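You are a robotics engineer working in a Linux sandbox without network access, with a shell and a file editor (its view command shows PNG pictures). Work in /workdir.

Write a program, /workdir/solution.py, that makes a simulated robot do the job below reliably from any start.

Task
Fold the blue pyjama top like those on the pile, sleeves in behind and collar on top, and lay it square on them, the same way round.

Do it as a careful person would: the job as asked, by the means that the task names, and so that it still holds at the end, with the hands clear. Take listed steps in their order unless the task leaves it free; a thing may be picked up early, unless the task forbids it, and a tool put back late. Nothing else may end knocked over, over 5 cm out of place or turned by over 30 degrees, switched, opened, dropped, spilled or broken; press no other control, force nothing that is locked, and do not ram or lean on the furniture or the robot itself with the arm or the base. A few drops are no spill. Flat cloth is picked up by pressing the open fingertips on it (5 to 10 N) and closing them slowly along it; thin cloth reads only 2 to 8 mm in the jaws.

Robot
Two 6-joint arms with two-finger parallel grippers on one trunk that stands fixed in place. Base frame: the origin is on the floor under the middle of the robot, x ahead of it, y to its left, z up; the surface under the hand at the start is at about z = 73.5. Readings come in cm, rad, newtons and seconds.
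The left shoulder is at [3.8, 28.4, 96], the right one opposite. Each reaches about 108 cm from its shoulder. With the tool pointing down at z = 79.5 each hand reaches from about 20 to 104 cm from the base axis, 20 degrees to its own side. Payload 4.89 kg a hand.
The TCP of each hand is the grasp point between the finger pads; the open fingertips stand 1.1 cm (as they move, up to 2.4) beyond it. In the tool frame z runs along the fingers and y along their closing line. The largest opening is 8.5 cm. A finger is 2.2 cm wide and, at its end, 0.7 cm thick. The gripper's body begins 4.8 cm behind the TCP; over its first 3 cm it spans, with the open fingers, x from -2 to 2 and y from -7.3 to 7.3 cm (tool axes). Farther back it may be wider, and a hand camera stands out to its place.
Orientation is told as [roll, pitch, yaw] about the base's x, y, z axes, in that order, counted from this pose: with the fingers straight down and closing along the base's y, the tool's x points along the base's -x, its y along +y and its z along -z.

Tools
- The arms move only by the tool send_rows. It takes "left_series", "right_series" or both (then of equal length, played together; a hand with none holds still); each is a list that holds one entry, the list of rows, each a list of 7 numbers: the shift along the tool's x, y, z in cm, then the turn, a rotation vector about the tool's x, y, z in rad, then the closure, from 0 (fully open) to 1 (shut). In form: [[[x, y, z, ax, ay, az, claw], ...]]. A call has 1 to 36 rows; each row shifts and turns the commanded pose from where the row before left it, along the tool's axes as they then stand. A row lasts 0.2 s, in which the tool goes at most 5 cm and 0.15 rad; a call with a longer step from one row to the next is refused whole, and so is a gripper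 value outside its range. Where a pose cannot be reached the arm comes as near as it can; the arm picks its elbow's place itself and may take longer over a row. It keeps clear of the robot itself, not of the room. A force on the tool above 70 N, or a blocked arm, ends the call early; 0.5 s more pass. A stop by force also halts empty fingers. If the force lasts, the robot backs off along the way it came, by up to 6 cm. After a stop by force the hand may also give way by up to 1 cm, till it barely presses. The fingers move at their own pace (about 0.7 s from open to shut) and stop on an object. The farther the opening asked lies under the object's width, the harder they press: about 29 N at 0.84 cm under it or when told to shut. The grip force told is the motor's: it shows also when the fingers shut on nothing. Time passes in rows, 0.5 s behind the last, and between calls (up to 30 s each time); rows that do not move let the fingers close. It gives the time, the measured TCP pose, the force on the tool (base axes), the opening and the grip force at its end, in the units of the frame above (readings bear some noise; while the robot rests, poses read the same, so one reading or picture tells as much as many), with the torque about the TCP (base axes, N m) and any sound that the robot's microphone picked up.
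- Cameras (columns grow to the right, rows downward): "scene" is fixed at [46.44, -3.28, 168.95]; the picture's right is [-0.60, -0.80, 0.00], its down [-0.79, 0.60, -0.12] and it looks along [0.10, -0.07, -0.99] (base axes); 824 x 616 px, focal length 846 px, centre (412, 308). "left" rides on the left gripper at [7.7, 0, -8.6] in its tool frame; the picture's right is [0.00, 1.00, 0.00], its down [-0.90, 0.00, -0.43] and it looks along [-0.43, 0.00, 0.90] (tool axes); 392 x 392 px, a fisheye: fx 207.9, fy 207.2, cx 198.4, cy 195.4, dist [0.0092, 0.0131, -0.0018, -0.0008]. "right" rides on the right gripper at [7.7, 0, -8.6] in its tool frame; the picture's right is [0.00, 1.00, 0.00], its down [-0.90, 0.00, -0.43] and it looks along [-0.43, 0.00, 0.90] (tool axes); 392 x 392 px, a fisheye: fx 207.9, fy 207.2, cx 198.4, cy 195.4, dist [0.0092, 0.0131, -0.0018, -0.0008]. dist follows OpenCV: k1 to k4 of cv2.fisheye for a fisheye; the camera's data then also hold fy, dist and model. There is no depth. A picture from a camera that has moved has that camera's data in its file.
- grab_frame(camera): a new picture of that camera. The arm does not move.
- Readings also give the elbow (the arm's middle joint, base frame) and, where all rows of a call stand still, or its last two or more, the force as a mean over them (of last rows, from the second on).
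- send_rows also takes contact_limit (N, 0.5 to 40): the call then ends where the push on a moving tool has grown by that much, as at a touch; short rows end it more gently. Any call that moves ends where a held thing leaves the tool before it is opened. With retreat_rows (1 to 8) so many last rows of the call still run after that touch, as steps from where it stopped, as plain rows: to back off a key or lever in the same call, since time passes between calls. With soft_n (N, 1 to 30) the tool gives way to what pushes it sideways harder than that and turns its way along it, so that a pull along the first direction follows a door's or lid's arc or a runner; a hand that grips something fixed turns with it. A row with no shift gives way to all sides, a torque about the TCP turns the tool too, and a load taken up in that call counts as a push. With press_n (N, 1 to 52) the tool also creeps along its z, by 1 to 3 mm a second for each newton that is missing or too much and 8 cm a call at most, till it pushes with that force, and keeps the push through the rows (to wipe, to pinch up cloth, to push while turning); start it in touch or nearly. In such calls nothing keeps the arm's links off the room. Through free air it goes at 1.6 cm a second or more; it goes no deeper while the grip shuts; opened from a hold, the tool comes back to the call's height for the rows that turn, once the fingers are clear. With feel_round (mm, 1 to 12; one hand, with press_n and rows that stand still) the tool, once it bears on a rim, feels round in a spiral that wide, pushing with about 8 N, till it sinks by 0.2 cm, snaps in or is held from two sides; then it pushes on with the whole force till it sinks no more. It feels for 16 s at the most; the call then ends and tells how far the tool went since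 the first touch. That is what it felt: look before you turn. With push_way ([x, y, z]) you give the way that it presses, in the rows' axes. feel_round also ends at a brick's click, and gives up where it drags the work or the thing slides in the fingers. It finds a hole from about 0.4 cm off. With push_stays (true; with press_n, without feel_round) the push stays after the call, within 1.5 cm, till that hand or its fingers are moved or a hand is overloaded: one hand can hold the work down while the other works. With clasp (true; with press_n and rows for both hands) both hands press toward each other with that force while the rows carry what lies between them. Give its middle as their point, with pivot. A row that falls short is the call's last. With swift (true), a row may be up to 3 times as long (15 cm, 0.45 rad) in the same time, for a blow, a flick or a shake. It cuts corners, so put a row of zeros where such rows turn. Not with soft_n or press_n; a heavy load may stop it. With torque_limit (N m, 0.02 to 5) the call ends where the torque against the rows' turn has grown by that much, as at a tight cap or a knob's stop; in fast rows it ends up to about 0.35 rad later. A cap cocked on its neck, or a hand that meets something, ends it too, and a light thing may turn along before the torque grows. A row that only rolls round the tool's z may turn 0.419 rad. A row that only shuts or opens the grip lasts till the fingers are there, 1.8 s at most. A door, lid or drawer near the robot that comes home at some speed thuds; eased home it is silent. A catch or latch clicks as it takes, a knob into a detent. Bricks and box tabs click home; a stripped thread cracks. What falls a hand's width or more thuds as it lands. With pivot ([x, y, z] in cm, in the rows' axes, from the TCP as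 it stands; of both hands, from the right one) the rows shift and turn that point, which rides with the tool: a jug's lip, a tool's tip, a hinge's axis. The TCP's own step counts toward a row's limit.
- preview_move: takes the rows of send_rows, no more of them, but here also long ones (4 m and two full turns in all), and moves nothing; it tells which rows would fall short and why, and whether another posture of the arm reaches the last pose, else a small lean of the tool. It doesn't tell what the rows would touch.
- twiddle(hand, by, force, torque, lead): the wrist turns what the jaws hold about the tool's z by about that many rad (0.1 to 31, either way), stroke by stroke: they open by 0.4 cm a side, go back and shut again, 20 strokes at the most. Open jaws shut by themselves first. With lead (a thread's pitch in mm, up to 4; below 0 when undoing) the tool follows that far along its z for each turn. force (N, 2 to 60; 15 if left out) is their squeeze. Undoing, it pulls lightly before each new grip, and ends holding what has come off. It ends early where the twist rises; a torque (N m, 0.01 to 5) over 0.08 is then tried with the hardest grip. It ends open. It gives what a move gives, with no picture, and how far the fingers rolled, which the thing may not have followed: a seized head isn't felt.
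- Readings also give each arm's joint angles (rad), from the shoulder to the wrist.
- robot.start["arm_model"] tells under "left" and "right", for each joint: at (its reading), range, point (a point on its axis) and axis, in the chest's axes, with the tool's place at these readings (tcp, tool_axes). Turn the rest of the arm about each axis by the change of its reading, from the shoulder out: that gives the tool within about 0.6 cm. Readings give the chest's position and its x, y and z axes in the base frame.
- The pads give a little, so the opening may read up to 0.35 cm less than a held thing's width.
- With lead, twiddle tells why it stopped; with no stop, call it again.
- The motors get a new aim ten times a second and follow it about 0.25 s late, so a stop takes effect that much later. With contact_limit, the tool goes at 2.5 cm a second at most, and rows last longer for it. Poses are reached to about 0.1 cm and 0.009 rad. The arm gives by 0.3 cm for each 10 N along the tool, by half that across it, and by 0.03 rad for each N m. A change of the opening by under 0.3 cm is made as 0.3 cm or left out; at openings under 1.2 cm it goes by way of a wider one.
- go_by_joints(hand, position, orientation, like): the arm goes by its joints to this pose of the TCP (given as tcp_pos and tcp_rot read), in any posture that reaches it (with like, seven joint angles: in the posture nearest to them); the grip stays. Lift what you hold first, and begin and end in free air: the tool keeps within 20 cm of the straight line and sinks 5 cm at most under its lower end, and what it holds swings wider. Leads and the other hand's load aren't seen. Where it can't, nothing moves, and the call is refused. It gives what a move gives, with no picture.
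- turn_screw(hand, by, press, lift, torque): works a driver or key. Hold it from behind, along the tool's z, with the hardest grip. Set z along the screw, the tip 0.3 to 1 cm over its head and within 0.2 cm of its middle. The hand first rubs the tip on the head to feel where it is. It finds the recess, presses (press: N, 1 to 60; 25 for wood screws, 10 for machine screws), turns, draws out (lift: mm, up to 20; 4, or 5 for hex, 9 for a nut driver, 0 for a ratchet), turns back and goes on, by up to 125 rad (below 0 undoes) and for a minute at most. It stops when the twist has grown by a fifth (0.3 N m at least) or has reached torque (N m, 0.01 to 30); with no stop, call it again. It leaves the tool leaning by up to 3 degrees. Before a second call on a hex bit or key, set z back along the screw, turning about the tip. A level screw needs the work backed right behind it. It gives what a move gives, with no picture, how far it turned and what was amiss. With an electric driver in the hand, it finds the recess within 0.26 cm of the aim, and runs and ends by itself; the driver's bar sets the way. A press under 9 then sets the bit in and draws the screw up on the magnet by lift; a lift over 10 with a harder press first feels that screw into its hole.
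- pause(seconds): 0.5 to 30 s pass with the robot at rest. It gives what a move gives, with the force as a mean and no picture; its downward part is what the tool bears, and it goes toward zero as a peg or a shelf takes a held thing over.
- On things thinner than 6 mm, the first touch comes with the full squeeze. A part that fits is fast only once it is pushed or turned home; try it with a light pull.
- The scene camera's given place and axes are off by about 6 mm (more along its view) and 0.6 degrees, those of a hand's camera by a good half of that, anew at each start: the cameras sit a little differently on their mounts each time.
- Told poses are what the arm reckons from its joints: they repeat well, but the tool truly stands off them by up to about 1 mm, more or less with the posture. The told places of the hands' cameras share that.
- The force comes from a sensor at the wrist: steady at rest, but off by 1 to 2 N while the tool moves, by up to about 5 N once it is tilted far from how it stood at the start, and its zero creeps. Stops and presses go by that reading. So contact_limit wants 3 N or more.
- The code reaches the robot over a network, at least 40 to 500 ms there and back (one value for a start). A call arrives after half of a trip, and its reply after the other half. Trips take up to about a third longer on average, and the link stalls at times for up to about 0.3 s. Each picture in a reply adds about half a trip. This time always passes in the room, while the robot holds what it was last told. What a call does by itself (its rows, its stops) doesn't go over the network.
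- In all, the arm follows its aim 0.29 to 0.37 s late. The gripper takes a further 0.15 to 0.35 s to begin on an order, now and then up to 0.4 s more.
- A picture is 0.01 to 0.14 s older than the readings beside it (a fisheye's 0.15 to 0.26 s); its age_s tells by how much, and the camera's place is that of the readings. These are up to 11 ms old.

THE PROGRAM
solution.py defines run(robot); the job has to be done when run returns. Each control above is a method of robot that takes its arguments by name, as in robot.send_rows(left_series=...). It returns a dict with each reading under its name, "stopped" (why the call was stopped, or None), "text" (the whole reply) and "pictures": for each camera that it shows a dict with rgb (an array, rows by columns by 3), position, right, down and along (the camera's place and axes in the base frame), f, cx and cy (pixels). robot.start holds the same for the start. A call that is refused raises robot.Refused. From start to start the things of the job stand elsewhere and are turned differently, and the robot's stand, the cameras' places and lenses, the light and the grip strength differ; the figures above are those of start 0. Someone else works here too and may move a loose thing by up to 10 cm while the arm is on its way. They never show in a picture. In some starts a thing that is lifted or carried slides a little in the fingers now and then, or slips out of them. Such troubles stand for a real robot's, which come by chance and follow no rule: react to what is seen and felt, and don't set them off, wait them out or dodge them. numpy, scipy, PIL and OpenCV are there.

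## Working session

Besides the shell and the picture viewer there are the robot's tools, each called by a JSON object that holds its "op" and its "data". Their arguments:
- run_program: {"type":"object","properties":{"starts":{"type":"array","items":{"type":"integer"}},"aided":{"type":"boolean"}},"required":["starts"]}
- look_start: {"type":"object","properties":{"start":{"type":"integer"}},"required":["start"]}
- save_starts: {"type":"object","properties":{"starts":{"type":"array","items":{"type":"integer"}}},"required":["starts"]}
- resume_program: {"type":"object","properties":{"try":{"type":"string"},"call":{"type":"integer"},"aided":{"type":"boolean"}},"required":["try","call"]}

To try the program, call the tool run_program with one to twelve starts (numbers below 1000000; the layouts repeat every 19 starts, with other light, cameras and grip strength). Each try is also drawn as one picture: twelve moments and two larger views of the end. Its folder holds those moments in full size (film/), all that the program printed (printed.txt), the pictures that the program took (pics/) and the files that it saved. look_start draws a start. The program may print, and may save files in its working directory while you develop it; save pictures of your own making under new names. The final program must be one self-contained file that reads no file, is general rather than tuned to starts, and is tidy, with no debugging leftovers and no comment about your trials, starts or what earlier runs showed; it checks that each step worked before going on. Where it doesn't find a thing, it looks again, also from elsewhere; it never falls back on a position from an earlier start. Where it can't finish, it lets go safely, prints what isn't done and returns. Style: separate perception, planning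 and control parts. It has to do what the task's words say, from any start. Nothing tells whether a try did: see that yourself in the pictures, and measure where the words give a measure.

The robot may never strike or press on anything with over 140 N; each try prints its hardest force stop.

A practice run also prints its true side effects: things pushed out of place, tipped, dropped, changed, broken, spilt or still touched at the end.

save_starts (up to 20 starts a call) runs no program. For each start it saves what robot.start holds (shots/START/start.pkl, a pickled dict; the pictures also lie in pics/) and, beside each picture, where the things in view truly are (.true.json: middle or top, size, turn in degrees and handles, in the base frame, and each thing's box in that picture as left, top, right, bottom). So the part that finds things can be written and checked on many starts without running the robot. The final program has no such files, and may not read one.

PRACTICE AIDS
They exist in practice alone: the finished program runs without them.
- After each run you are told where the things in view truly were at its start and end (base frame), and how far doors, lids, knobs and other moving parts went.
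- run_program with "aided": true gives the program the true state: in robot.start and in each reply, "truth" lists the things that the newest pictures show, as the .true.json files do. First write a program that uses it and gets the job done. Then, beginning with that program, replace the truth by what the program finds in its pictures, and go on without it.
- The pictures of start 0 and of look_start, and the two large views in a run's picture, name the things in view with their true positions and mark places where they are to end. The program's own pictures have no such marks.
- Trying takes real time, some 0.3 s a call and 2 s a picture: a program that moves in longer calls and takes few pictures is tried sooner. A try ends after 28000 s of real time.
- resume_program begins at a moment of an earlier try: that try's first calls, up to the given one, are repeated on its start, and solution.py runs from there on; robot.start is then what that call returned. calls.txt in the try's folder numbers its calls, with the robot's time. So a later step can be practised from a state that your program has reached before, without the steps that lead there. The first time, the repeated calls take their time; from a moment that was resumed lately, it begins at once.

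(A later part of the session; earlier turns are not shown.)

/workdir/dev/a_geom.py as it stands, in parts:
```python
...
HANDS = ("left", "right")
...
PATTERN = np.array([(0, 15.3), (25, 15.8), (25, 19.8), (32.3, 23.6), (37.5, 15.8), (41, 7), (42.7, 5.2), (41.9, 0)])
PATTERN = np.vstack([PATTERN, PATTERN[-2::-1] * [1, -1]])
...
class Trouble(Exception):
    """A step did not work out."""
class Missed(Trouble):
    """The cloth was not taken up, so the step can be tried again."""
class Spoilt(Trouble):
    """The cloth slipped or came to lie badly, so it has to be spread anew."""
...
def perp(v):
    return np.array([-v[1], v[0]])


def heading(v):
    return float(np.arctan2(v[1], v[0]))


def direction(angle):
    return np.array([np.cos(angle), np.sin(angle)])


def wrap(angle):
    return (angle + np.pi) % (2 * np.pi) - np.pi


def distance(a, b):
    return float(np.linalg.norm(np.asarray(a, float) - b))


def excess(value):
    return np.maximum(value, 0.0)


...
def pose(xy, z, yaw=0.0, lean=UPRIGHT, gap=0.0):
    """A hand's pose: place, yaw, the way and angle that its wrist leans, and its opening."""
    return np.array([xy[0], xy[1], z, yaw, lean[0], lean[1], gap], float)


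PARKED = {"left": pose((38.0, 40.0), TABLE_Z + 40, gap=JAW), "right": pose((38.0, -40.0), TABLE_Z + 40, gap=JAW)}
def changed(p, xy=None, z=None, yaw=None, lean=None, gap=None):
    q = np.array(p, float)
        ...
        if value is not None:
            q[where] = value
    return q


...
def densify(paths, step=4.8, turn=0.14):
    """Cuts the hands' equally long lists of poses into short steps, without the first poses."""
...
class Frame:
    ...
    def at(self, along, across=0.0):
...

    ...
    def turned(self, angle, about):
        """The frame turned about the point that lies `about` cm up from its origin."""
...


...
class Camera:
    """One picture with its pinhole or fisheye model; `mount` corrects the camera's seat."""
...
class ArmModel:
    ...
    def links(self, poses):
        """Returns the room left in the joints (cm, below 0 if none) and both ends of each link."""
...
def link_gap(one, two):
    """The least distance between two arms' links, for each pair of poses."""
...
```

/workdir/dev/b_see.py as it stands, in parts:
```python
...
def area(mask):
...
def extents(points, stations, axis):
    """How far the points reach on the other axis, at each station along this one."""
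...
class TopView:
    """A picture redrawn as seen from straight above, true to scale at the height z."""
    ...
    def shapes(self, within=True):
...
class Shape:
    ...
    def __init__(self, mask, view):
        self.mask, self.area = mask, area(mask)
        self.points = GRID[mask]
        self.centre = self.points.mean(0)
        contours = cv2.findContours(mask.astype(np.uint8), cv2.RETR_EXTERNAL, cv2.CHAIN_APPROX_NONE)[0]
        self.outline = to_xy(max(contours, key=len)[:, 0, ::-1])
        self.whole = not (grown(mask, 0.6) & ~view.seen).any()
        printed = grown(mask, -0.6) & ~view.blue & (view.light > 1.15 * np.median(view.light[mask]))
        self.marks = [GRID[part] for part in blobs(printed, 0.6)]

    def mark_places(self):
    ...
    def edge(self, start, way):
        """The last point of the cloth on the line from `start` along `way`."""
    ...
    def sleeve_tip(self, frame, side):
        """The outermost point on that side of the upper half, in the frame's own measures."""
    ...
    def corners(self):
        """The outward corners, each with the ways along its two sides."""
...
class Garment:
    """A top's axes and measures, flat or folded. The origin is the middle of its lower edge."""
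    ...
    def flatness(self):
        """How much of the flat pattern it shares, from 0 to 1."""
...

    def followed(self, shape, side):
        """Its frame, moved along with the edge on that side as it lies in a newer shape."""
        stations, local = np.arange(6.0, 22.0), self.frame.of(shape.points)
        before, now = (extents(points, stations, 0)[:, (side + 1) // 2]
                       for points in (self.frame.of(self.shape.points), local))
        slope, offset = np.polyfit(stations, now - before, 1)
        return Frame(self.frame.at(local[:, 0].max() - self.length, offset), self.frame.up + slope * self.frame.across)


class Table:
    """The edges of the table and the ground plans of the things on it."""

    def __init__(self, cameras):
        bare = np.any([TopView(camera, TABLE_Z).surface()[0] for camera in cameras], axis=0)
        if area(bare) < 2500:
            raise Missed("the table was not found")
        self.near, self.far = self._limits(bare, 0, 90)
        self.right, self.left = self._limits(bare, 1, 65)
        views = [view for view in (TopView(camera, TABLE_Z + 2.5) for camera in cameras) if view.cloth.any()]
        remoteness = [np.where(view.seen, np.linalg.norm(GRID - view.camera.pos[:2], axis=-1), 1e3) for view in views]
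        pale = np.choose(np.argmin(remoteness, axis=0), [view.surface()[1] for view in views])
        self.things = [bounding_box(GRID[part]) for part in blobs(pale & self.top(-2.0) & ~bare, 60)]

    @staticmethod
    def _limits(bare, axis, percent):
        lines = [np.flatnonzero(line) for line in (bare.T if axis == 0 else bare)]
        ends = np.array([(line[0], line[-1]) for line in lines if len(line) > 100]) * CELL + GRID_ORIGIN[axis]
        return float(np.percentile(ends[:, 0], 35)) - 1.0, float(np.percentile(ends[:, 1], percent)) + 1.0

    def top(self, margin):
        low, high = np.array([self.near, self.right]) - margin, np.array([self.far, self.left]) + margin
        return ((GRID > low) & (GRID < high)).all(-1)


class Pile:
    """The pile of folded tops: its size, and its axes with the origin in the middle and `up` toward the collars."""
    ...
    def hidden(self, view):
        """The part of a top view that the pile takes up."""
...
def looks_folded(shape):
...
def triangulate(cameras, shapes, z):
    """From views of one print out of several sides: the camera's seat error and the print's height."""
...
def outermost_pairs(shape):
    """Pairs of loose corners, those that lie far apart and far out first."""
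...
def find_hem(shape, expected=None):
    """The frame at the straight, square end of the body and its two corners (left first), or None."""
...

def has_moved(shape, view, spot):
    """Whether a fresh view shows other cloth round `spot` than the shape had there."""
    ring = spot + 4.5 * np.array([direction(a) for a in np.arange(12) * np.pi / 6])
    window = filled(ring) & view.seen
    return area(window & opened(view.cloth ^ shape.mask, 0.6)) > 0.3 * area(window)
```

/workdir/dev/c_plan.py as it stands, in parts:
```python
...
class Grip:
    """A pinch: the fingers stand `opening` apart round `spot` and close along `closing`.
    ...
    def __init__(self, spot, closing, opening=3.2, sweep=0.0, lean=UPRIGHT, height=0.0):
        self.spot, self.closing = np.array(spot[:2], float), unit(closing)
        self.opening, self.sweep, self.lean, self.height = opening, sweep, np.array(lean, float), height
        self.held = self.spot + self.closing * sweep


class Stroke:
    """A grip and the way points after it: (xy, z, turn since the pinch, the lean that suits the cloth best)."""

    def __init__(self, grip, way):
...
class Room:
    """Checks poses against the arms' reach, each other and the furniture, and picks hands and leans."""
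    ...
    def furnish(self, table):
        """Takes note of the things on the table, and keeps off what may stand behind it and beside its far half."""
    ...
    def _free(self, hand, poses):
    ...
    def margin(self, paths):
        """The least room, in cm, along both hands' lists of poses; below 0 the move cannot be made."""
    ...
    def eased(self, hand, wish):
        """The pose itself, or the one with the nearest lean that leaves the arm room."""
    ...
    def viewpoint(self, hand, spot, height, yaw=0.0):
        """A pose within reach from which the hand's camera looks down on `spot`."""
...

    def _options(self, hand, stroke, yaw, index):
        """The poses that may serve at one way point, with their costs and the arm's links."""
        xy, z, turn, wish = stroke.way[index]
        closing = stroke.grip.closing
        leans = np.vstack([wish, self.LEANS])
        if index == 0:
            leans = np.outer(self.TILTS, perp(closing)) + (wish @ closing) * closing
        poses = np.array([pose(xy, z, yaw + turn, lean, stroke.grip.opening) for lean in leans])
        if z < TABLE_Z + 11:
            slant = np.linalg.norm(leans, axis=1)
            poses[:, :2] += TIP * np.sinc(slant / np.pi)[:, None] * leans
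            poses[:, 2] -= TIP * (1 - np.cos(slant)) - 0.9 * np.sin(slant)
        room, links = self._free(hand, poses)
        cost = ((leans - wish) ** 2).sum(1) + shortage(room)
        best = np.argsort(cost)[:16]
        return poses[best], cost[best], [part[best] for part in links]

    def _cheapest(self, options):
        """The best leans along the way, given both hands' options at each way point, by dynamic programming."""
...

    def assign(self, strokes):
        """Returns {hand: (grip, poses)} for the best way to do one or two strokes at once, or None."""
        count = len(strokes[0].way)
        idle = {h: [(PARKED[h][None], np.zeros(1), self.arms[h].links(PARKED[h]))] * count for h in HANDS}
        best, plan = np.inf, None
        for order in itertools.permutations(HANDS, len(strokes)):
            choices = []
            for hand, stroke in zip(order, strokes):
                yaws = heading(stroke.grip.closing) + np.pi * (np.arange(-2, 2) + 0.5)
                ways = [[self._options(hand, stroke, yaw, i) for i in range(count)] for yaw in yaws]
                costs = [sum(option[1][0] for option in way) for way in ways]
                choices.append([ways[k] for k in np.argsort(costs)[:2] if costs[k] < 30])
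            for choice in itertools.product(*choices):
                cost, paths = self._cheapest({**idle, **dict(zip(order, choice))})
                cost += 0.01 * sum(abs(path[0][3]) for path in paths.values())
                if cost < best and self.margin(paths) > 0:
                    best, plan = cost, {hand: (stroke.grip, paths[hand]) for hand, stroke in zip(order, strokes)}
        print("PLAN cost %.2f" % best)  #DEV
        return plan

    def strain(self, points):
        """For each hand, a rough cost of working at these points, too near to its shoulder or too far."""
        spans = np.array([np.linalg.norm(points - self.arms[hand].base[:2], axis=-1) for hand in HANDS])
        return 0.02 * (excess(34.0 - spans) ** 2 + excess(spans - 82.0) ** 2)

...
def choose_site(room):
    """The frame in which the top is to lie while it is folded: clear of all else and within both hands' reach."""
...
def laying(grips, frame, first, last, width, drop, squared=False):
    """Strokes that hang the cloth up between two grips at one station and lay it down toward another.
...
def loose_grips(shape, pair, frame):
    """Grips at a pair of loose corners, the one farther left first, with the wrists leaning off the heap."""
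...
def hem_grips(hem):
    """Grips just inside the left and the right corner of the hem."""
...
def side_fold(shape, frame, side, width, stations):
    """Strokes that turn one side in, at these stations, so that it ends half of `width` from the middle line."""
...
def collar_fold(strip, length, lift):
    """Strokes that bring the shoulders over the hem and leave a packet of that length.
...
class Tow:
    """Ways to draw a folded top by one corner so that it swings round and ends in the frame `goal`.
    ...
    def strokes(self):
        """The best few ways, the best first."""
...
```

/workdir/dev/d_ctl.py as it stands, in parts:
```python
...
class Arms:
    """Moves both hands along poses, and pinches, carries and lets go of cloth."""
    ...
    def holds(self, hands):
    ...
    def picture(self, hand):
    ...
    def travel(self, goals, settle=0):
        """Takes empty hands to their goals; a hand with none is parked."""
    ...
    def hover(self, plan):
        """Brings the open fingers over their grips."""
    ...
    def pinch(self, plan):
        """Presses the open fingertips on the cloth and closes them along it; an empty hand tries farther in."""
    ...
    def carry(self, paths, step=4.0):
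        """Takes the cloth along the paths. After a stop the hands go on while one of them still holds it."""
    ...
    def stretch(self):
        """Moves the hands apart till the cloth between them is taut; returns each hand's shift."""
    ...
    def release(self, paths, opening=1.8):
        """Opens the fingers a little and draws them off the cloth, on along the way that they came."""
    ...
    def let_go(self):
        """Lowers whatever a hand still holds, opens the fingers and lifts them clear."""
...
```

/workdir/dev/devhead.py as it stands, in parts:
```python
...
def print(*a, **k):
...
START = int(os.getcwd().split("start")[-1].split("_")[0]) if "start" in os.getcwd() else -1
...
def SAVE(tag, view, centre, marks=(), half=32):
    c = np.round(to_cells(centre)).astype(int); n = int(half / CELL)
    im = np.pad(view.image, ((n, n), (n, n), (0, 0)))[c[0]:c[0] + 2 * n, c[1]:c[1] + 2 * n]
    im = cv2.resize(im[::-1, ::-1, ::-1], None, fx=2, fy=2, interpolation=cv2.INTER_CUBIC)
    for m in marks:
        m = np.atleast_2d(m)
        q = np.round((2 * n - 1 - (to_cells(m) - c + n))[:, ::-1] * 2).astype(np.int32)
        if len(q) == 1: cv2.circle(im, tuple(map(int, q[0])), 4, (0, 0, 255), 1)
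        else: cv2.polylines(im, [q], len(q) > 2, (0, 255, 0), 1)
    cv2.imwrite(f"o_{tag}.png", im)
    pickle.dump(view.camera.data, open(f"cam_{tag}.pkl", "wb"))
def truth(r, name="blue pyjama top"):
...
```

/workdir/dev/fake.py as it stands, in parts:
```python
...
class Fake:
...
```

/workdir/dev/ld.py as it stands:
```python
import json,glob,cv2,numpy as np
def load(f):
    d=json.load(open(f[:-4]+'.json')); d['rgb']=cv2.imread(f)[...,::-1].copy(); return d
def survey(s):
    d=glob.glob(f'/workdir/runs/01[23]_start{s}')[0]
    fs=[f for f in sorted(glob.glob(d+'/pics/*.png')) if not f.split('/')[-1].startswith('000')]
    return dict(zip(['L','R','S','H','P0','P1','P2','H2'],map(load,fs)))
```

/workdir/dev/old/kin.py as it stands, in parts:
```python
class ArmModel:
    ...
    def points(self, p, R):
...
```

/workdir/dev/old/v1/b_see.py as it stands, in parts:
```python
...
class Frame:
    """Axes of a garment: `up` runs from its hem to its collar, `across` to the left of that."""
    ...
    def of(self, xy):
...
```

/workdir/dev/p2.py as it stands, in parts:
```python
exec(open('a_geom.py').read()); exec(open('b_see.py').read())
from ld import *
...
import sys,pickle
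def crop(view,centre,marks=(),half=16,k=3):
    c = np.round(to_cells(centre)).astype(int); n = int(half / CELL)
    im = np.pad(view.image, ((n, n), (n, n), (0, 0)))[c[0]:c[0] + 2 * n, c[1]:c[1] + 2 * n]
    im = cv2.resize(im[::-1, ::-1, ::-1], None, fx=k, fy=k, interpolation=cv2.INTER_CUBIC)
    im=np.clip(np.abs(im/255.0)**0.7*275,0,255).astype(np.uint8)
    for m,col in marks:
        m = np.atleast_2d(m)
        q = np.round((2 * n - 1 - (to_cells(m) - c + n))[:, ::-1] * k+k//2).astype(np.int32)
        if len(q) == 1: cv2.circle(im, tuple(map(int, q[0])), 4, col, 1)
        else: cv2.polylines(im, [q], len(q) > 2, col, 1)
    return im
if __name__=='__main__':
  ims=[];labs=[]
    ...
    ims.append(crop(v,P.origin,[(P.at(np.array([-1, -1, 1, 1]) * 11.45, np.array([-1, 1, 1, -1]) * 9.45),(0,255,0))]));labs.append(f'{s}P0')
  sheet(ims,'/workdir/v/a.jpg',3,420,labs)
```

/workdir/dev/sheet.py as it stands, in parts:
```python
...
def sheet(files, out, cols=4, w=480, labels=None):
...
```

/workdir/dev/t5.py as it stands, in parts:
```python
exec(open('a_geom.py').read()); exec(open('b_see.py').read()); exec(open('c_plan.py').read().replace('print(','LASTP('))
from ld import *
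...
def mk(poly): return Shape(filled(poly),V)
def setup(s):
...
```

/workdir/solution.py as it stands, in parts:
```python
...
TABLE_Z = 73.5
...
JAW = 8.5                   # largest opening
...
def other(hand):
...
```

```bash
cd /workdir/dev; cat > p8.py <<'EOF'
exec(open('a_geom.py').read()); exec(open('b_see.py').read())
from ld import *
from sheet import sheet
src=open('p2.py').read(); exec(src[src.index('def crop'):src.index("if __name__")])
ims=[]
for s in (2,9,13):
    sv=survey(s); v=TopView(Camera(sv['H2']),73.8)
    sh=max([b for b in v.shapes() if b.whole and not looks_folded(b) and b.centre[1]<20],key=lambda b:b.area)
    m=[(c[0],(0,255,255)) for c in sh.corners()]+[(g[1]+np.outer([-1.8,1.8],g[2]),(0,0,255)) for g in outermost_pairs(sh)[0]]
    ims.append(crop(v,sh.centre,m,half=14,k=4))
sheet(ims,'/workdir/v/a.jpg',3,520,['2','9','13'])
EOF
python3 p8.py
```

```text
(no output)
```

View /workdir/v/a.jpg

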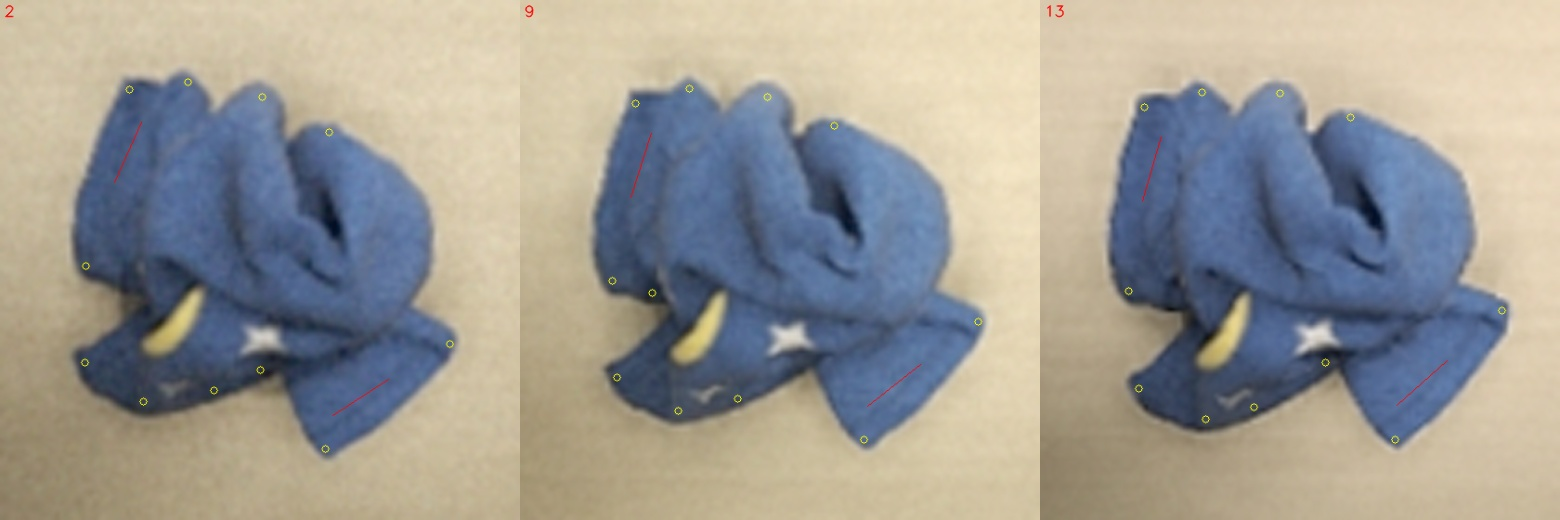

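```bash
cd /workdir/dev; python3 - <<'EOF'
p='c_plan.py'; s=open(p).read()
a=s.index('    def assign(self'); b=s.index('    def strain(')
s=s[:a]+'''    def _choices(self, hand, stroke, twists):
        """The few cheapest ways for one hand to do a stroke, each as (grip, options at the way points)."""
        found = []
        for twist in twists:
            grip = stroke.grip.twisted(twist)
            for yaw in heading(grip.closing) + np.pi * (np.arange(-2, 2) + 0.5):
                way = [self._options(hand, grip, point, yaw, i == 0) for i, point in enumerate(stroke.way)]
                found.append((sum(options[1][0] for options in way) + abs(twist), grip, way))
        found.sort(key=lambda choice: choice[0])
        return [choice[1:] for choice in found[:1 + min(len(twists), 3)] if choice[0] < 30]

    def _best(self, strokes, twists):
        idle = {h: [(PARKED[h][None], np.zeros(1), self.arms[h].links(PARKED[h]))] * len(strokes[0].way) for h in HANDS}
        best, plan = np.inf, None
        for order in itertools.permutations(HANDS, len(strokes)):
            for choice in itertools.product(*(self._choices(hand, stroke, twists) for hand, stroke in zip(order, strokes))):
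                cost, paths = self._cheapest({**idle, **{hand: way for hand, (_, way) in zip(order, choice)}})
                cost += 0.01 * sum(abs(path[0][3]) for path in paths.values())
                cost += sum(distance(grip.closing, stroke.grip.closing) for (grip, _), stroke in zip(choice, strokes))
                if cost < best and self.margin(paths) > 0:
                    best, plan = cost, {hand: (grip, paths[hand]) for hand, (grip, _) in zip(order, choice)}
        print("PLAN twists %d cost %.2f" % (len(twists), best))  #DEV
        return best, plan

    def assign(self, strokes):
        """Returns {hand: (grip, poses)} for one or two strokes at once, or None; cramped grips are turned."""
        found = self._best(strokes, [0.0])
        if found[0] > 6.0:
            found = min(found, self._best(strokes, [0.0, 0.45, -0.45, 0.9, -0.9]), key=lambda f: f[0])
        return found[1]

'''+s[b:]
s=s.replace('''    def _options(self, hand, stroke, yaw, index):
        """The poses that may serve at one way point, with their costs and the arm's links."""
        xy, z, turn, wish = stroke.way[index]
        closing = stroke.grip.closing
        leans = np.vstack([wish, self.LEANS])
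        if index == 0:
            leans = np.outer(self.TILTS, perp(closing)) + (wish @ closing) * closing
        poses = np.array([pose(xy, z, yaw + turn, lean, stroke.grip.opening) for lean in leans])
''','''    def _options(self, hand, grip, point, yaw, pinching):
        """The poses that may serve at one way point, with their costs and the arm's links."""
        xy, z, turn, wish = point
        leans = np.vstack([wish, self.LEANS])
        if pinching:
            leans = np.outer(self.TILTS, perp(grip.closing)) + np.clip(wish @ grip.closing, -0.1, 0.1) * grip.closing
        poses = np.array([pose(xy, z, yaw + turn, lean, grip.opening if pinching else 0.0) for lean in leans])
''')
s=s.replace('''        self.held = self.spot + self.closing * sweep
''','''        self.held = self.spot + self.closing * sweep

    def twisted(self, angle):
        closing = direction(heading(self.closing) + angle)
        return Grip(self.held - closing * self.sweep, closing, self.opening, self.sweep, self.lean, self.height)
''')
s=s.replace("return 0.02 * (excess(34.0 - spans) ** 2 + excess(spans - 82.0) ** 2)","return 0.04 * excess(33.0 - spans) ** 2 + 0.025 * excess(spans - 81.0) ** 2")
open(p,'w').write(s)
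EOF
cat > t6.py <<'EOF'
src=open('t5.py').read(); exec(src[:src.index('def go')])
np.set_printoptions(precision=2)
def why(room,strokes):
    order=HANDS
    ch=[room._choices(h,st,[0.])[0] for h,st in zip(order,strokes)]
    c,paths=room._cheapest({h:w for h,(_,w) in zip(order,ch)})
    rows=densify(paths,4.0,0.25)
    for h in HANDS: print(h,np.array(paths[h]),'\n free',room._free(h,rows[h])[0],'\n reach',room.arms[h].links(rows[h])[0])
    print('link',link_gap(*[room.arms[h].links(rows[h]) for h in HANDS]))
for s in (15,):
    room=setup(s); site=choose_site(room); print(s,site.origin,site.up)
    strip=Garment(mk(site.at(*np.clip(PATTERN,(-99,-9.2),(99,9.2)).T)),site.up,34)
    why(room,collar_fold(strip,22.3,9))
EOF
python3 t6.py; python3 t5.py
```

```text
15 [ 38.2 -12. ] [1. 0.]
left [[76.21 -4.96 76.42 -1.57  0.09 -0.15  3.2 ]
 [76.   -4.6  84.9  -1.57 -0.18  0.18  0.  ]
 [66.9  -4.33 86.29 -1.57 -0.43  0.25  0.  ]
 [57.8  -4.2  87.97 -1.57 -0.43  0.25  0.  ]
 [48.7  -4.2  86.72 -1.57 -0.43  0.25  0.  ]
 [40.62 -3.38 82.91 -1.57 -0.65  0.37  0.  ]
 [38.18 -3.38 77.67 -1.57 -0.65  0.37  0.  ]] 
 free [-1.43 -0.98  1.37  5.85  6.69  7.93 10.96 12.8  14.84 14.97 14.55 14.13 12.46 10.77  9.05  6.42  3.8 ] 
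 reach [ 6.24  9.42 12.4  16.86 21.15 25.23 26.47 26.81 26.82 26.41 25.4  23.44 19.99 16.77 13.83 13.26 12.71]
right [[ 76.21 -20.44  76.45  -1.57   0.09  -0.45   3.2 ]
 [ 76.   -19.4   84.9   -1.57  -0.    -0.25   0.  ]
 [ 66.9  -19.67  86.29  -1.57  -0.18  -0.18   0.  ]
 [ 57.8  -19.8   87.97  -1.57  -0.43  -0.25   0.  ]
 [ 48.7  -19.8   86.72  -1.57  -0.43  -0.25   0.  ]
 [ 40.89 -19.8   83.08  -1.57  -0.5    0.     0.  ]
 [ 38.45 -19.8   77.84  -1.57  -0.5    0.     0.  ]] 
 free [ 3.75  4.99  6.83  9.45 12.23 14.8  15.   15.   15.   13.56 10.79  8.05  6.25  4.78  3.69  2.82  1.97] 
 reach [15.8  17.64 18.58 20.4  21.27 22.2  21.7  21.15 16.37 13.56 10.79  8.05  6.25  4.78  3.69  2.82  1.97]
link [3.78 4.1  4.16 4.32 4.47 4.63 4.82 5.06 5.34 5.34 5.34 5.34 5.08 4.88 4.74 4.74 4.74]
 0 n38 l33 site back 0 y -6 a 0.0 0.8s cuffA:0.11 cuffT:0.19 hem40:0.65 hem33:0.08 side:0.13 side:0.13 collar:0.16 tow:0.29 2.1s (24, 17, 3) c5.3 skew 1.07
 1 n29 l22 site back 1 y -26 a 0.0 0.8s cuffA:0.35 cuffT:0.21 hem40:1.17 hem33:0.82 side:0.24 side:0.26 collar:1.69 tow:0.30 1.6s (32, 32, 3) c3.4 skew 0.82
 2 n29 l32 site back 2 y -20 a 0.1 0.9s cuffA:0.21 cuffT:0.09 hem40:0.46 hem33:0.33 side:0.13 side:0.13 collar:1.06 tow:0.28 1.4s (17, 24, 14) c4.9 skew 0.95
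 3 n29 l22 site back 1 y -24 a 0.0 0.3s cuffA:0.39 cuffT:0.23 hem40:1.14 hem33:0.81 side:0.20 side:0.26 collar:1.66 tow:0.34 1.1s (32, 17, 3) c5.2 skew 0.96
 4 n24 l18 site back 0 y -26 a -0.1 0.9s cuffA:1.45 cuffT:0.55 hem40:2.79 hem33:2.45 side:4.84 side:0.48 collar:2.64 tow:0.25 1.7s (17, 32, 14) c2.6 skew 0.79
 5 n34 l28 site back 1 y -20 a 0.0 0.8s cuffA:0.20 cuffT:0.20 hem40:0.73 hem33:0.38 side:0.13 side:0.13 collar:0.75 tow:0.30 1.7s (24, 32, 3) c3.5 skew 0.78
 6 n19 l32 site back 4 y -22 a 0.0 0.7s cuffA:1.37 cuffT:0.28 hem40:1.91 hem33:1.78 side:0.44 side:0.34 collar:2.45 tow:0.28 1.6s (32, 32, 8) c3.0 skew 0.74
 7 n29 l13 site back -1 y -22 a 0.0 2.0s cuffA:0.70 cuffT:0.18 hem40:1.17 hem33:0.82 side:0.21 side:0.26 collar:1.53 tow:0.27 1.9s (24, 24, 3) c4.5 skew 0.97
 8 n34 l18 site back 0 y -28 a 0.0 0.7s cuffA:0.21 cuffT:0.31 hem40:1.45 hem33:0.56 side:0.92 side:0.21 collar:1.51 tow:0.37 1.9s (42, 17, 3) c14.2 skew 1.22
 9 n24 l28 site back 1 y -22 a 0.0 0.8s cuffA:0.77 cuffT:0.21 hem40:1.51 hem33:1.38 side:0.36 side:0.30 collar:1.91 tow:0.35 1.7s (42, 17, 3) c12.8 skew 1.17
10 n19 l33 site back 2 y -18 a 0.0 0.5s cuffA:1.53 cuffT:0.51 hem40:1.71 hem33:1.58 side:0.39 side:0.30 collar:1.80 tow:1.57 1.0s (32, 42, 8) c9.6 skew 1.08
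11 n34 l27 site back 1 y -20 a 0.0 1.7s cuffA:0.22 cuffT:0.22 hem40:0.72 hem33:0.37 side:0.13 side:0.13 collar:0.76 tow:0.30 0.5s (32, 24, 3) c3.1 skew 0.80
12 n39 l33 site back 1 y -14 a 0.0 1.4s cuffA:0.09 cuffT:0.22 hem40:0.68 hem33:0.20 side:0.13 side:0.13 collar:0.30 tow:0.29 1.2s (17, 32, 3) c4.1 skew 0.90
13 n29 l33 site back 3 y -20 a 0.1 1.0s cuffA:0.22 cuffT:0.09 hem40:0.48 hem33:0.33 side:0.13 side:0.13 collar:1.18 tow:0.29 1.4s (32, 42, 3) c3.1 skew 0.74
14 n19 l32 site back 0 y -14 a 0.0 1.8s cuffA:1.34 cuffT:0.47 hem40:1.25 hem33:1.25 side:0.36 side:0.26 collar:1.39 tow:0.28 0.3s (17, 32, 3) c3.2 skew 0.84
15 n39 l13 site back -1 y -12 a 0.0 1.0s cuffA:0.22 cuffT:0.24 hem40:0.65 hem33:0.20 side:0.13 side:0.30 collar:0.96 tow:0.34 0.3s (24, 17, 3) c14.6 skew 1.21
16 n29 l22 site back 1 y -24 a 0.0 0.8s cuffA:0.38 cuffT:0.21 hem40:1.13 hem33:0.79 side:0.20 side:0.26 collar:1.58 tow:0.33 0.5s (32, 17, 3) c8.2 skew 1.11
17 n39 l32 site back 1 y -14 a 0.0 1.4s cuffA:0.09 cuffT:0.21 hem40:0.70 hem33:0.20 side:0.13 side:0.13 collar:0.24 tow:0.65 0.5s (24, 32, 8) c5.4 skew 0.97
18 n39 l3 site back -2 y -22 a 0.0 0.9s cuffA:1.72 cuffT:1.91 hem40:1.05 hem33:0.32 side:0.13 side:0.22 collar:1.92 tow:1.29 0.3s (32, 24, 3) c14.4 skew 0.90
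```

```bash
cd /workdir/dev; python3 - <<'EOF'
p='c_plan.py'; s=open(p).read()
s=s.replace('''        poses = np.array([pose(xy, z, yaw + turn, lean, grip.opening if pinching else 0.0) for lean in leans])
''','''        poses = np.array([pose(xy, z, yaw + turn, lean, pinching * (grip.opening + 2 * grip.sweep)) for lean in leans])
''')
open(p,'w').write(s)
EOF
cat > e_job.py <<'EOF'


# --------------------------------------------------------------------------- the job

class Eyes:
    """Takes the hands' cameras to where they see the table, the pile and the top."""

    STANDS = (((50, 5), (50, -58)), ((62, 20), (52, -85)), ((62, -8), (36, -92)))

    def __init__(self, arms, room):
        self.arms, self.room = arms, room
        self.where = None

    def look(self, spot, height, z, yaw=0.0, hand="right"):
        self.arms.travel({hand: self.room.viewpoint(hand, spot, height, yaw)}, settle=2)
        return TopView(self.arms.picture(hand), z)

    def survey(self):
        """Finds the table with the things on it, the pile and the loose top."""
        cameras, places = [], []
        for stands in self.STANDS:
            self.arms.travel({hand: self.room.eased(hand, pose(xy, TABLE_Z + 48, gap=JAW))
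                              for hand, xy in zip(HANDS, stands)}, settle=2)
            cameras += [self.arms.picture(hand) for hand in HANDS]
            try:
                self.room.furnish(Table(cameras))
            except Missed:
                continue
            for camera in cameras[-2:]:
                for shape in TopView(camera, TABLE_Z + 3).shapes(self.room.table.top(3.0)):
                    if shape.whole and all(distance(shape.centre, other.centre) > 12 for other in places):
                        places.append(shape)
            if len(places) >= 2 and any(self._measure_pile(shape.centre)
                                        for shape in sorted(places, key=squareness, reverse=True)):
                break
        else:
            raise Trouble("the pile and the loose top were not both found")
        self.where = max(places, key=lambda shape: (distance(shape.centre, self.room.pile.centre) > 15, shape.area)).centre
        for polygon in self.room.table.things:
            spot = min(rim(polygon), key=lambda point: distance(point, self.where))
            hand = min(HANDS, key=lambda h: distance(self.room.arms[h].base[:2], spot))
            cameras.append(self.look(spot, 36, TABLE_Z, hand=hand).camera)
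        self.room.furnish(Table(cameras))

    def _folded_top(self, spot, z, yaw=0.0, offset=0.0):
        view = self.look(spot + offset * direction(yaw), 31, z, yaw)
        shapes = [shape for shape in view.shapes() if looks_folded(shape) and distance(shape.centre, spot) < 15]
        return (view.camera, shapes[0]) if shapes else None

    def _measure_pile(self, spot):
        """Looks at the pile from three sides, which also tells its height and how the camera sits."""
        z = TABLE_Z + 3.4
        for _ in range(2):
            first = self._folded_top(spot, z)
            if first is None:
                return False
            spot = first[1].centre
            views = [first] + [self._folded_top(spot, z, yaw, -6.0) for yaw in (1.3, -1.9)]
            if all(view and distance(view[1].centre, spot) < 2.0 for view in views):
                self.arms.mount["right"], z = triangulate(*zip(*views), z)
                break
        return self.check_pile(spot, z + 0.8)

    def check_pile(self, spot, top):
        """Measures where the pile lies now; tells whether it was found."""
        seen = self._folded_top(spot, top - 0.8)
        if seen:
            self.room.pile = Pile(seen[1], top)
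            P = self.room.pile; print("PILE", P.centre, "%.1f" % np.degrees(heading(P.frame.up)), "%.1f x %.1f top %.1f" % (P.length, P.width, top), [(x["centre"], x.get("turn")) for x in truth(self.arms.last_frame, "folded pyjama top")])  #DEV
        return seen is not None

    def top(self, height=40, z=TABLE_Z + 0.3):
        """The outline of the loose top, looked for where it was last and then all over the table."""
        table, spot = self.room.table, self.where
        elsewhere = [np.array([table.near + 25, y]) for y in (-15, -50, 10, -80)]
        for attempt in range(7):
            view = self.look(spot, height + 2 * min(attempt, 3), z)
            shapes = [shape for shape in view.shapes(table.top(8.0) & ~self.room.pile.hidden(view)) if shape.area > 210]
            if shapes:
                shape = min(shapes, key=lambda s: distance(s.centre, spot))
                if shape.whole and distance(shape.centre, spot) < 12:
                    self.where = shape.centre
                    SEEN(self, view, shape)  #DEV
                    return shape
                spot = shape.centre
            elif elsewhere:
                spot = elsewhere.pop(0)
        raise Trouble("the loose top is not to be seen")


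class Job:
    """Spreads the top face down, folds its sides in and its shoulders over, and draws it onto the pile."""

    def __init__(self, robot):
        self.room = Room(robot.start)
        self.arms = Arms(robot, self.room)
        self.eyes = Eyes(self.arms, self.room)
        self.site = None

    def take(self, shape, alternatives):
        """Pinches the cloth for the first list of strokes that the arms can do, and returns the hands' paths."""
        for strokes in alternatives:
            plan = self.room.assign(strokes)
            if plan:
                break
        else:
            raise Trouble("the arms cannot reach the cloth where they would have to")
        MARK(self.eyes, plan)  #DEV
        self.arms.hover(plan)
        hand = max(plan)
        if has_moved(shape, TopView(self.arms.picture(hand), shape.z, jaws_open=False), plan[hand][0].spot):
            raise Missed("the top has been moved")
        self.arms.pinch(plan)
        return {hand: poses[1:] for hand, (_, poses) in plan.items()}

    def move(self, paths, opening=1.8):
        """Carries the pinched cloth along the paths and lets go; tells whether the hands held it to the end."""
        self.arms.carry(paths)
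        held = self.arms.holds(paths)
        self.arms.release(paths, opening)
        return held

    def stretch_out(self, shape):
        """Hangs the heap up by its two outermost corners, draws it taut and lays it down away from the robot."""
        pairs = [loose_grips(shape, pair, self.site) for pair in outermost_pairs(shape)[:3]]
        first, last = CUFF_WAY
        paths = self.take(shape, (laying(grips, self.site, first + shift, last + shift, 35, CUFF_DROP, squared=True)
                                  for grips in pairs for shift in (0, 5, -5)))
        self.arms.carry({hand: path[:3] for hand, path in paths.items()}, step=4.8)
        shifts = self.arms.stretch()
        self.move({hand: [changed(p, xy=p[:2] + shifts[hand]) for p in path[3:]] for hand, path in paths.items()})
        self.eyes.where = self.site.at(20.0)

    def lay_by_hem(self, shape, hem):
        """Lifts the top by its hem and lays it down toward the robot; returns the way that its collar then points."""
        grips, up = hem_grips(hem), hem[0].up
        if len(shape.marks) >= 3:
            grips, up = grips[::-1], -up
        turn = wrap(heading(self.site.up) - heading(up))
        frame = self.site if abs(turn) < 1.7 else self.site.turned(np.sign(turn) * 1.55 - turn, 22.0)
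        first, drop = HEM_WAY
        self.move(self.take(shape, (laying(grips, frame, first - less, 1.9, 26.5, drop - less) for less in (0, 4, 8))))
        self.eyes.where = frame.at(21.0)
        return frame.up

    def lies_ready(self, top):
        hanging = excess(self.room.table.near + 1.0 - top.frame.origin[0]) * 3
        print("FLAT", top.frame.origin, "%.2f" % heading(top.frame.up), "L %.1f w %.1f flat %.3f marks %d" % (top.length, top.width, top.flatness(), len(top.shape.marks)), top.shape.sleeve_tip(top.frame, 1), top.shape.sleeve_tip(top.frame, -1))  #DEV
        return (not top.shape.marks and top.flatness() > 0.85 and top.length > TOP_LENGTH - 1.8 - hanging
                and top.frame.up @ self.site.up > 0.97 and distance(top.frame.origin, self.site.origin) < 6)

    def spread(self):
        """Lays the top flat and face down in the site, and returns its measures."""
        expected = None
        for _ in range(SPREAD_TRIES):
            shape = self.eyes.top()
            hem = find_hem(shape, expected)
            try:
                if hem is None:
                    self.stretch_out(shape)
                    expected = self.site.up
                    continue
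                top = Garment(shape, hem[0].up, 22.0)
                if self.lies_ready(top):
                    return top
                expected = self.lay_by_hem(shape, hem)
            except Missed as reason:
                print("MISSED", reason)  #DEV
                continue
        raise Trouble("the top could not be spread flat")

    def fold_side(self, top, shape, side):
        """Turns one side with its sleeve in, and returns the new outline."""
        width = self.room.pile.width + 0.4
        for attempt in range(4):
            frame = top.followed(shape, -side) if side < 0 else self.frame
            self.frame = frame  #DEV
            hem_station = max(3.0, self.room.table.near + 3.5 - frame.origin[0])
            stations = [station for station in (hem_station, shape.sleeve_tip(frame, side)[0] + 0.3)
                        if side * frame.of(shape.edge(frame.at(station), side * frame.across))[1] > width / 2 + 3.0]
            if not stations:
                return shape
            try:
                self.move(self.take(shape, [side_fold(shape, frame, side, width, stations)]))
            except Missed as reason:
                print("MISSED", reason)  #DEV
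            shape = self.eyes.top()
            print("SIDE", side, extents(frame.of(shape.points), np.arange(3, 40, 4), 0)[:, (side + 1) // 2])  #DEV
        raise Spoilt("a side does not stay folded in")

    def fold_over(self, shape, up):
        """Brings the shoulders over the hem, and returns the packet."""
        strip = Garment(shape, up, 34.0)
        print("STRIP", strip.frame.origin, "%.2f L %.1f w %.1f" % (heading(strip.frame.up), strip.length, strip.width))  #DEV
        behind = strip.frame.at(strip.length - TOP_LENGTH)[0] - self.room.table.near
        lift = LIFT if LIFT is not None else (0.0 if behind > 4 else 9.0 if behind > 1 else 12.0)
        self.move(self.take(shape, [collar_fold(strip, self.room.pile.length + 0.5, lift)]))
        self.eyes.where = strip.frame.at(10.0)
        return -strip.frame.up

    def stack(self, up):
        self.eyes.check_pile(self.room.pile.centre, self.room.pile.top)
        shape = self.eyes.top(30, TABLE_Z + 1.5)
        packet, pile = Garment(shape, up, 16.0), self.room.pile
        print("PACKET", packet.frame.origin, "%.2f L %.1f w %.1f" % (heading(packet.frame.up), packet.length, packet.width), "marks", packet.frame.of(shape.mark_places()).mean(0))  #DEV
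        goal = Frame(pile.frame.at(-(pile.length + 0.5) / 2), pile.frame.up)
        self.move(self.take(shape, ([stroke] for stroke in Tow(packet, goal, self.room).strokes())), opening=2.4)
        FINAL(self)  #DEV

    def run(self):
        self.eyes.survey()
        self.site = choose_site(self.room)
        T = self.room.table; print("SITE", self.site.origin, heading(self.site.up), "table", np.array([T.near, T.far, T.left]), T.things)  #DEV
        top = self.spread()
        shape = top.shape
        for side in (-1, 1):
            shape = self.fold_side(top, shape, side)
        self.stack(self.fold_over(shape, top.frame.up))


def run(robot):
    job = Job(robot)
    try:
        job.run()
    except (Trouble, robot.Refused) as reason:
        print("Not done: %s." % reason)
        job.arms.let_go()


CUFF_WAY, CUFF_DROP, HEM_WAY, LIFT, SPREAD_TRIES = (2, 35), 33, (42, 40), None, 4
EOF
python3 - <<'EOF'
p='b_see.py'; s=open(p).read()
s=s.replace("self.mask, self.area = mask, area(mask)","self.mask, self.area, self.z = mask, area(mask), view.z")
open(p,'w').write(s)
p='devhead.py'; s=open(p).read()
s=s.replace("im = cv2.resize(im[::-1, ::-1, ::-1], None, fx=2, fy=2, interpolation=cv2.INTER_CUBIC)","im = np.clip(cv2.resize(np.ascontiguousarray(im[::-1, ::-1, ::-1]), None, fx=2, fy=2, interpolation=cv2.INTER_CUBIC), 0, 255).astype(np.uint8)")
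s+='''_N = [0]
def TRUE(frame):
    return [{k: x.get(k) for k in ("own_corners", "neck", "top_z", "lies_open", "corners")} for x in truth(frame)]
def SEEN(eyes, view, shape):
    _N[0] += 1; eyes.dev = (str(_N[0]), view, shape.centre)
    print("VIEW", _N[0], "area %.0f" % shape.area, shape.centre, TRUE(eyes.arms.last_frame))
    SAVE(*eyes.dev)
def MARK(eyes, plan):
    SAVE(*eyes.dev, [g.spot + np.outer([-0.5, 0.5], g.closing) * g.opening for g, _ in plan.values()] + [p[-1][:2] for _, p in plan.values()])
def FINAL(job, tag="end"):
    P = job.room.pile
    view = job.eyes.look(P.centre, 32, P.top + 1.0)
    SAVE(tag, view, P.centre, [P.plan])
    sh = min(view.shapes(), key=lambda s: distance(s.centre, P.centre)); loc = P.frame.of(sh.points)
    print("END", loc.min(0), loc.max(0), "marks", P.frame.of(sh.mark_places()).mean(0) if sh.marks else None, TRUE(job.arms.last_frame), [(x["centre"], x.get("turn")) for x in truth(job.arms.last_frame, "folded pyjama top")])
    pickle.dump(job.arms.last_frame.get("truth"), open("end_truth.pkl", "wb"))
    pickle.dump((job.arms.mount, P.centre, P.frame.up, P.length, P.width, P.top), open("pile.pkl", "wb"))
'''
open(p,'w').write(s)
EOF
python3 -c "
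import json; t=json.load(open('/workdir/shots/0/pics/000_scene.true.json'))['things']
for x in t: print(x)"
```

```text
{'name': 'blue pyjama top', 'centre': [66.6, -9.2, 77.0], 'corners': [[70.4, -17.4, 73.7], [75.8, -2.0, 74.6], [60.0, 0.1, 73.6], [57.0, -15.4, 74.0]], 'top_z': 85.2, 'own_corners': [[67.8, -13.7, 73.8], [67.9, -9.5, 73.6], [73.1, -3.6, 73.6], [56.7, -12.7, 73.6]], 'lies_open': 0.21, 'neck': [64.4, -4.1, 74.1], 'box': [248, 164, 448, 338]}
{'name': 'folded pyjama top', 'centre': [72.1, -53.6, 76.6], 'size': [18.9, 22.9, 2.1], 'yaw': -80.0, 'tilt': 0, 'foot_top_z': [75.6, 77.7], 'box': [578, 0, 723, 79]}
{'name': 'folded pyjama top', 'centre': [72.0, -52.6, 74.5], 'size': [18.9, 22.9, 2.1], 'yaw': -82.0, 'tilt': 0, 'foot_top_z': [73.3, 75.7], 'box': [526, 0, 728, 93]}
{'name': 'grey paperback book', 'centre': [93.0, 47.0, 105.5], 'size': [12.9, 19.8, 1.0], 'yaw': -84.0, 'tilt': 0, 'foot_top_z': [105.0, 106.0]}
{'name': 'front half of the grey paperback book', 'centre': [93.0, 47.0, 106.4], 'handles': [[93.7, 40.7, 106.4]], 'moves': 'turns', 'axis': [-0.99, -0.1, 0.0], 'pivot': [92.3, 53.4, 106.0], 'now': -0.0, 'shut_open': [0.0, 180.0]}
{'name': 'cover of the grey paperback book', 'centre': [93.0, 47.0, 106.9], 'handles': [[93.7, 40.7, 107.0]], 'moves': 'turns', 'axis': [-0.99, -0.1, 0.0], 'pivot': [92.3, 53.4, 107.0], 'now': -0.0, 'shut_open': [0.0, 180.0]}
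```

```bash
cd /workdir/dev; python3 - <<'EOF'
p='b_see.py'; s=open(p).read()
a=s.index('\n    def followed('); b=s.index('\n\nclass Table')
s=s[:a]+s[b:]
s=s.replace('''def has_moved(''','''def followed(frame, before, now, side):
    """The frame, moved as the top's edge on that side has moved from one outline to the next."""
    stations, (old, new) = np.arange(6.0, 22.0), (frame.of(shape.points) for shape in (before, now))
    shifts = (extents(new, stations, 0) - extents(old, stations, 0))[:, (side + 1) // 2]
    slope, offset = np.polyfit(stations, shifts, 1)
    return Frame(frame.at(new[:, 0].max() - old[:, 0].max(), offset), frame.up + slope * frame.across)


def has_moved(''')
open(p,'w').write(s)
p='e_job.py'; s=open(p).read()
s=s.replace('''    def fold_side(self, top, shape, side):
        """Turns one side with its sleeve in, and returns the new outline."""''','''    def fold_side(self, frame, shape, side):
        """Turns one side with its sleeve in, and returns the top's frame and outline after that."""''')
s=s.replace('''            frame = top.followed(shape, -side) if side < 0 else self.frame
            self.frame = frame  #DEV
''','')
s=s.replace('''            if not stations:
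                return shape''','''            if not stations:
                return frame, shape''')
s=s.replace('''            shape = self.eyes.top()
            print("SIDE"''','''            before, shape = shape, self.eyes.top()
            frame = followed(frame, before, shape, -side)
            print("SIDE"''')
s=s.replace('''        shape = top.shape
        for side in (-1, 1):
            shape = self.fold_side(top, shape, side)
        self.stack(self.fold_over(shape, top.frame.up))''','''        frame, shape = top.frame, top.shape
        for side in (-1, 1):
            frame, shape = self.fold_side(frame, shape, side)
        self.stack(self.fold_over(shape, frame.up))''')
open(p,'w').write(s)
p='devhead.py'; s=open(p).read()
s=s.replace('x.get("turn")','x.get("yaw")'); open(p,'w').write(s)
p='e_job.py'; s=open(p).read()
s=s.replace('x.get("turn")','x.get("yaw")'); open(p,'w').write(s)
EOF
cat > smoke.py <<'EOF'
import os,sys,pickle,time
sys.path.insert(0,'/workdir/dev')
from ld import *
from fake import Fake
os.makedirs('/tmp/sm_start70',exist_ok=True); os.chdir('/tmp/sm_start70'); open('log.txt','w')
G={}; exec(open('/workdir/solution.py').read(),G)
sv=survey(13); c=lambda k:pickle.load(open(f'/workdir/runs/011_start70/cam_{k}.pkl','rb'))
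seq=[sv[k] for k in ('L','R','P0','P1','P2','P0','H','H2')]+[None,c(1),None,c(3),None,c(4),None,c(5),None,sv['P0'],c(7),None,c(8)]
R=Fake(13); prev=[None]
def grab(camera):
    d=seq.pop(0) or prev[0]; prev[0]=d; return dict(pictures={camera:d})
R.grab_frame=grab
t=time.time(); G['run'](R); print(time.time()-t,len(seq))
EOF
./mk.sh a_geom.py devhead.py b_see.py c_plan.py d_ctl.py e_job.py && python3 smoke.py; grep -v "^  mv" /tmp/sm_start70/log.txt | cut -c1-250; grep -c "mv t" /tmp/sm_start70/log.txt
```

```text
built
11.817624568939209 0
PILE [ 50.11 -65.19] -4.0 21.3 x 17.4 top 78.2 []
SITE [ 31.6 -20. ] 0.09999999999999999 table [28.6 98.6 32.6] [array([[70.8, -3. ],
       [96.4, -3. ],
       [96.4, 30.4],
       [70.8, 30.4]])]
VIEW 1 area 275 [51.32 -4.9 ] []
PLAN twists 1 cost 0.22
VIEW 2 area 1009 [ 48.6  -15.05] []
FLAT [ 64.21 -13.86] -3.10 L 31.0 w 31.4 flat 0.600 marks 1 [28.94 24.06] [ 27.87 -20.13]
PLAN twists 1 cost 1.12
VIEW 3 area 1369 [ 52.59 -16.27] []
FLAT [ 31.72 -16.79] -0.01 L 42.9 w 31.6 flat 0.933 marks 0 [32.25 23.51] [ 35.84 -16.26]
PLAN twists 1 cost 0.14
VIEW 4 area 1113 [ 52.69 -13.14] []
SIDE -1 [-9.59 -9.55 -9.53 -9.69 -9.86 -9.83 -9.6  -9.57 -9.54 -9.5 ]
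PLAN twists 1 cost 0.13
VIEW 5 area 823 [ 52.09 -17.49] []
SIDE 1 [10.02  9.99  9.95 10.11  9.88  9.84  9.8   9.76  9.53  9.49]
STRIP [ 31.48 -16.36] -0.05 L 42.8 w 19.7
PLAN twists 1 cost 0.68
PILE [ 50.11 -65.19] -4.0 21.3 x 17.4 top 78.2 []
VIEW 6 area 393 [ 40.21 -16.34] []
PACKET [ 50.08 -16.5 ] 3.13 L 21.0 w 19.8 marks [ 8.62 -0.32]
TOW cost 3.04 n 99
PLAN twists 1 cost 0.28
END [-10.77 -11.2 ] [10.03  9.98] marks [-2.6  -1.29] [] []
76
```

```bash
cd /workdir/dev; sed -i 's/self.room.pile.width + 0.4/self.room.pile.width + 1.0/; s/self.room.pile.length + 0.5/self.room.pile.length + 1.0/; s/-(pile.length + 0.5) \/ 2/-(pile.length + 1.0) \/ 2/' e_job.py
cat > tail.py <<'EOF'
if START in (2, 11, 1, 18): HEM_WAY = (35, 33)
if START in (7, 10): HEM_WAY = (38, 36.5)
EOF
./mk.sh a_geom.py devhead.py b_see.py c_plan.py d_ctl.py e_job.py tail.py
```

```text
built
```

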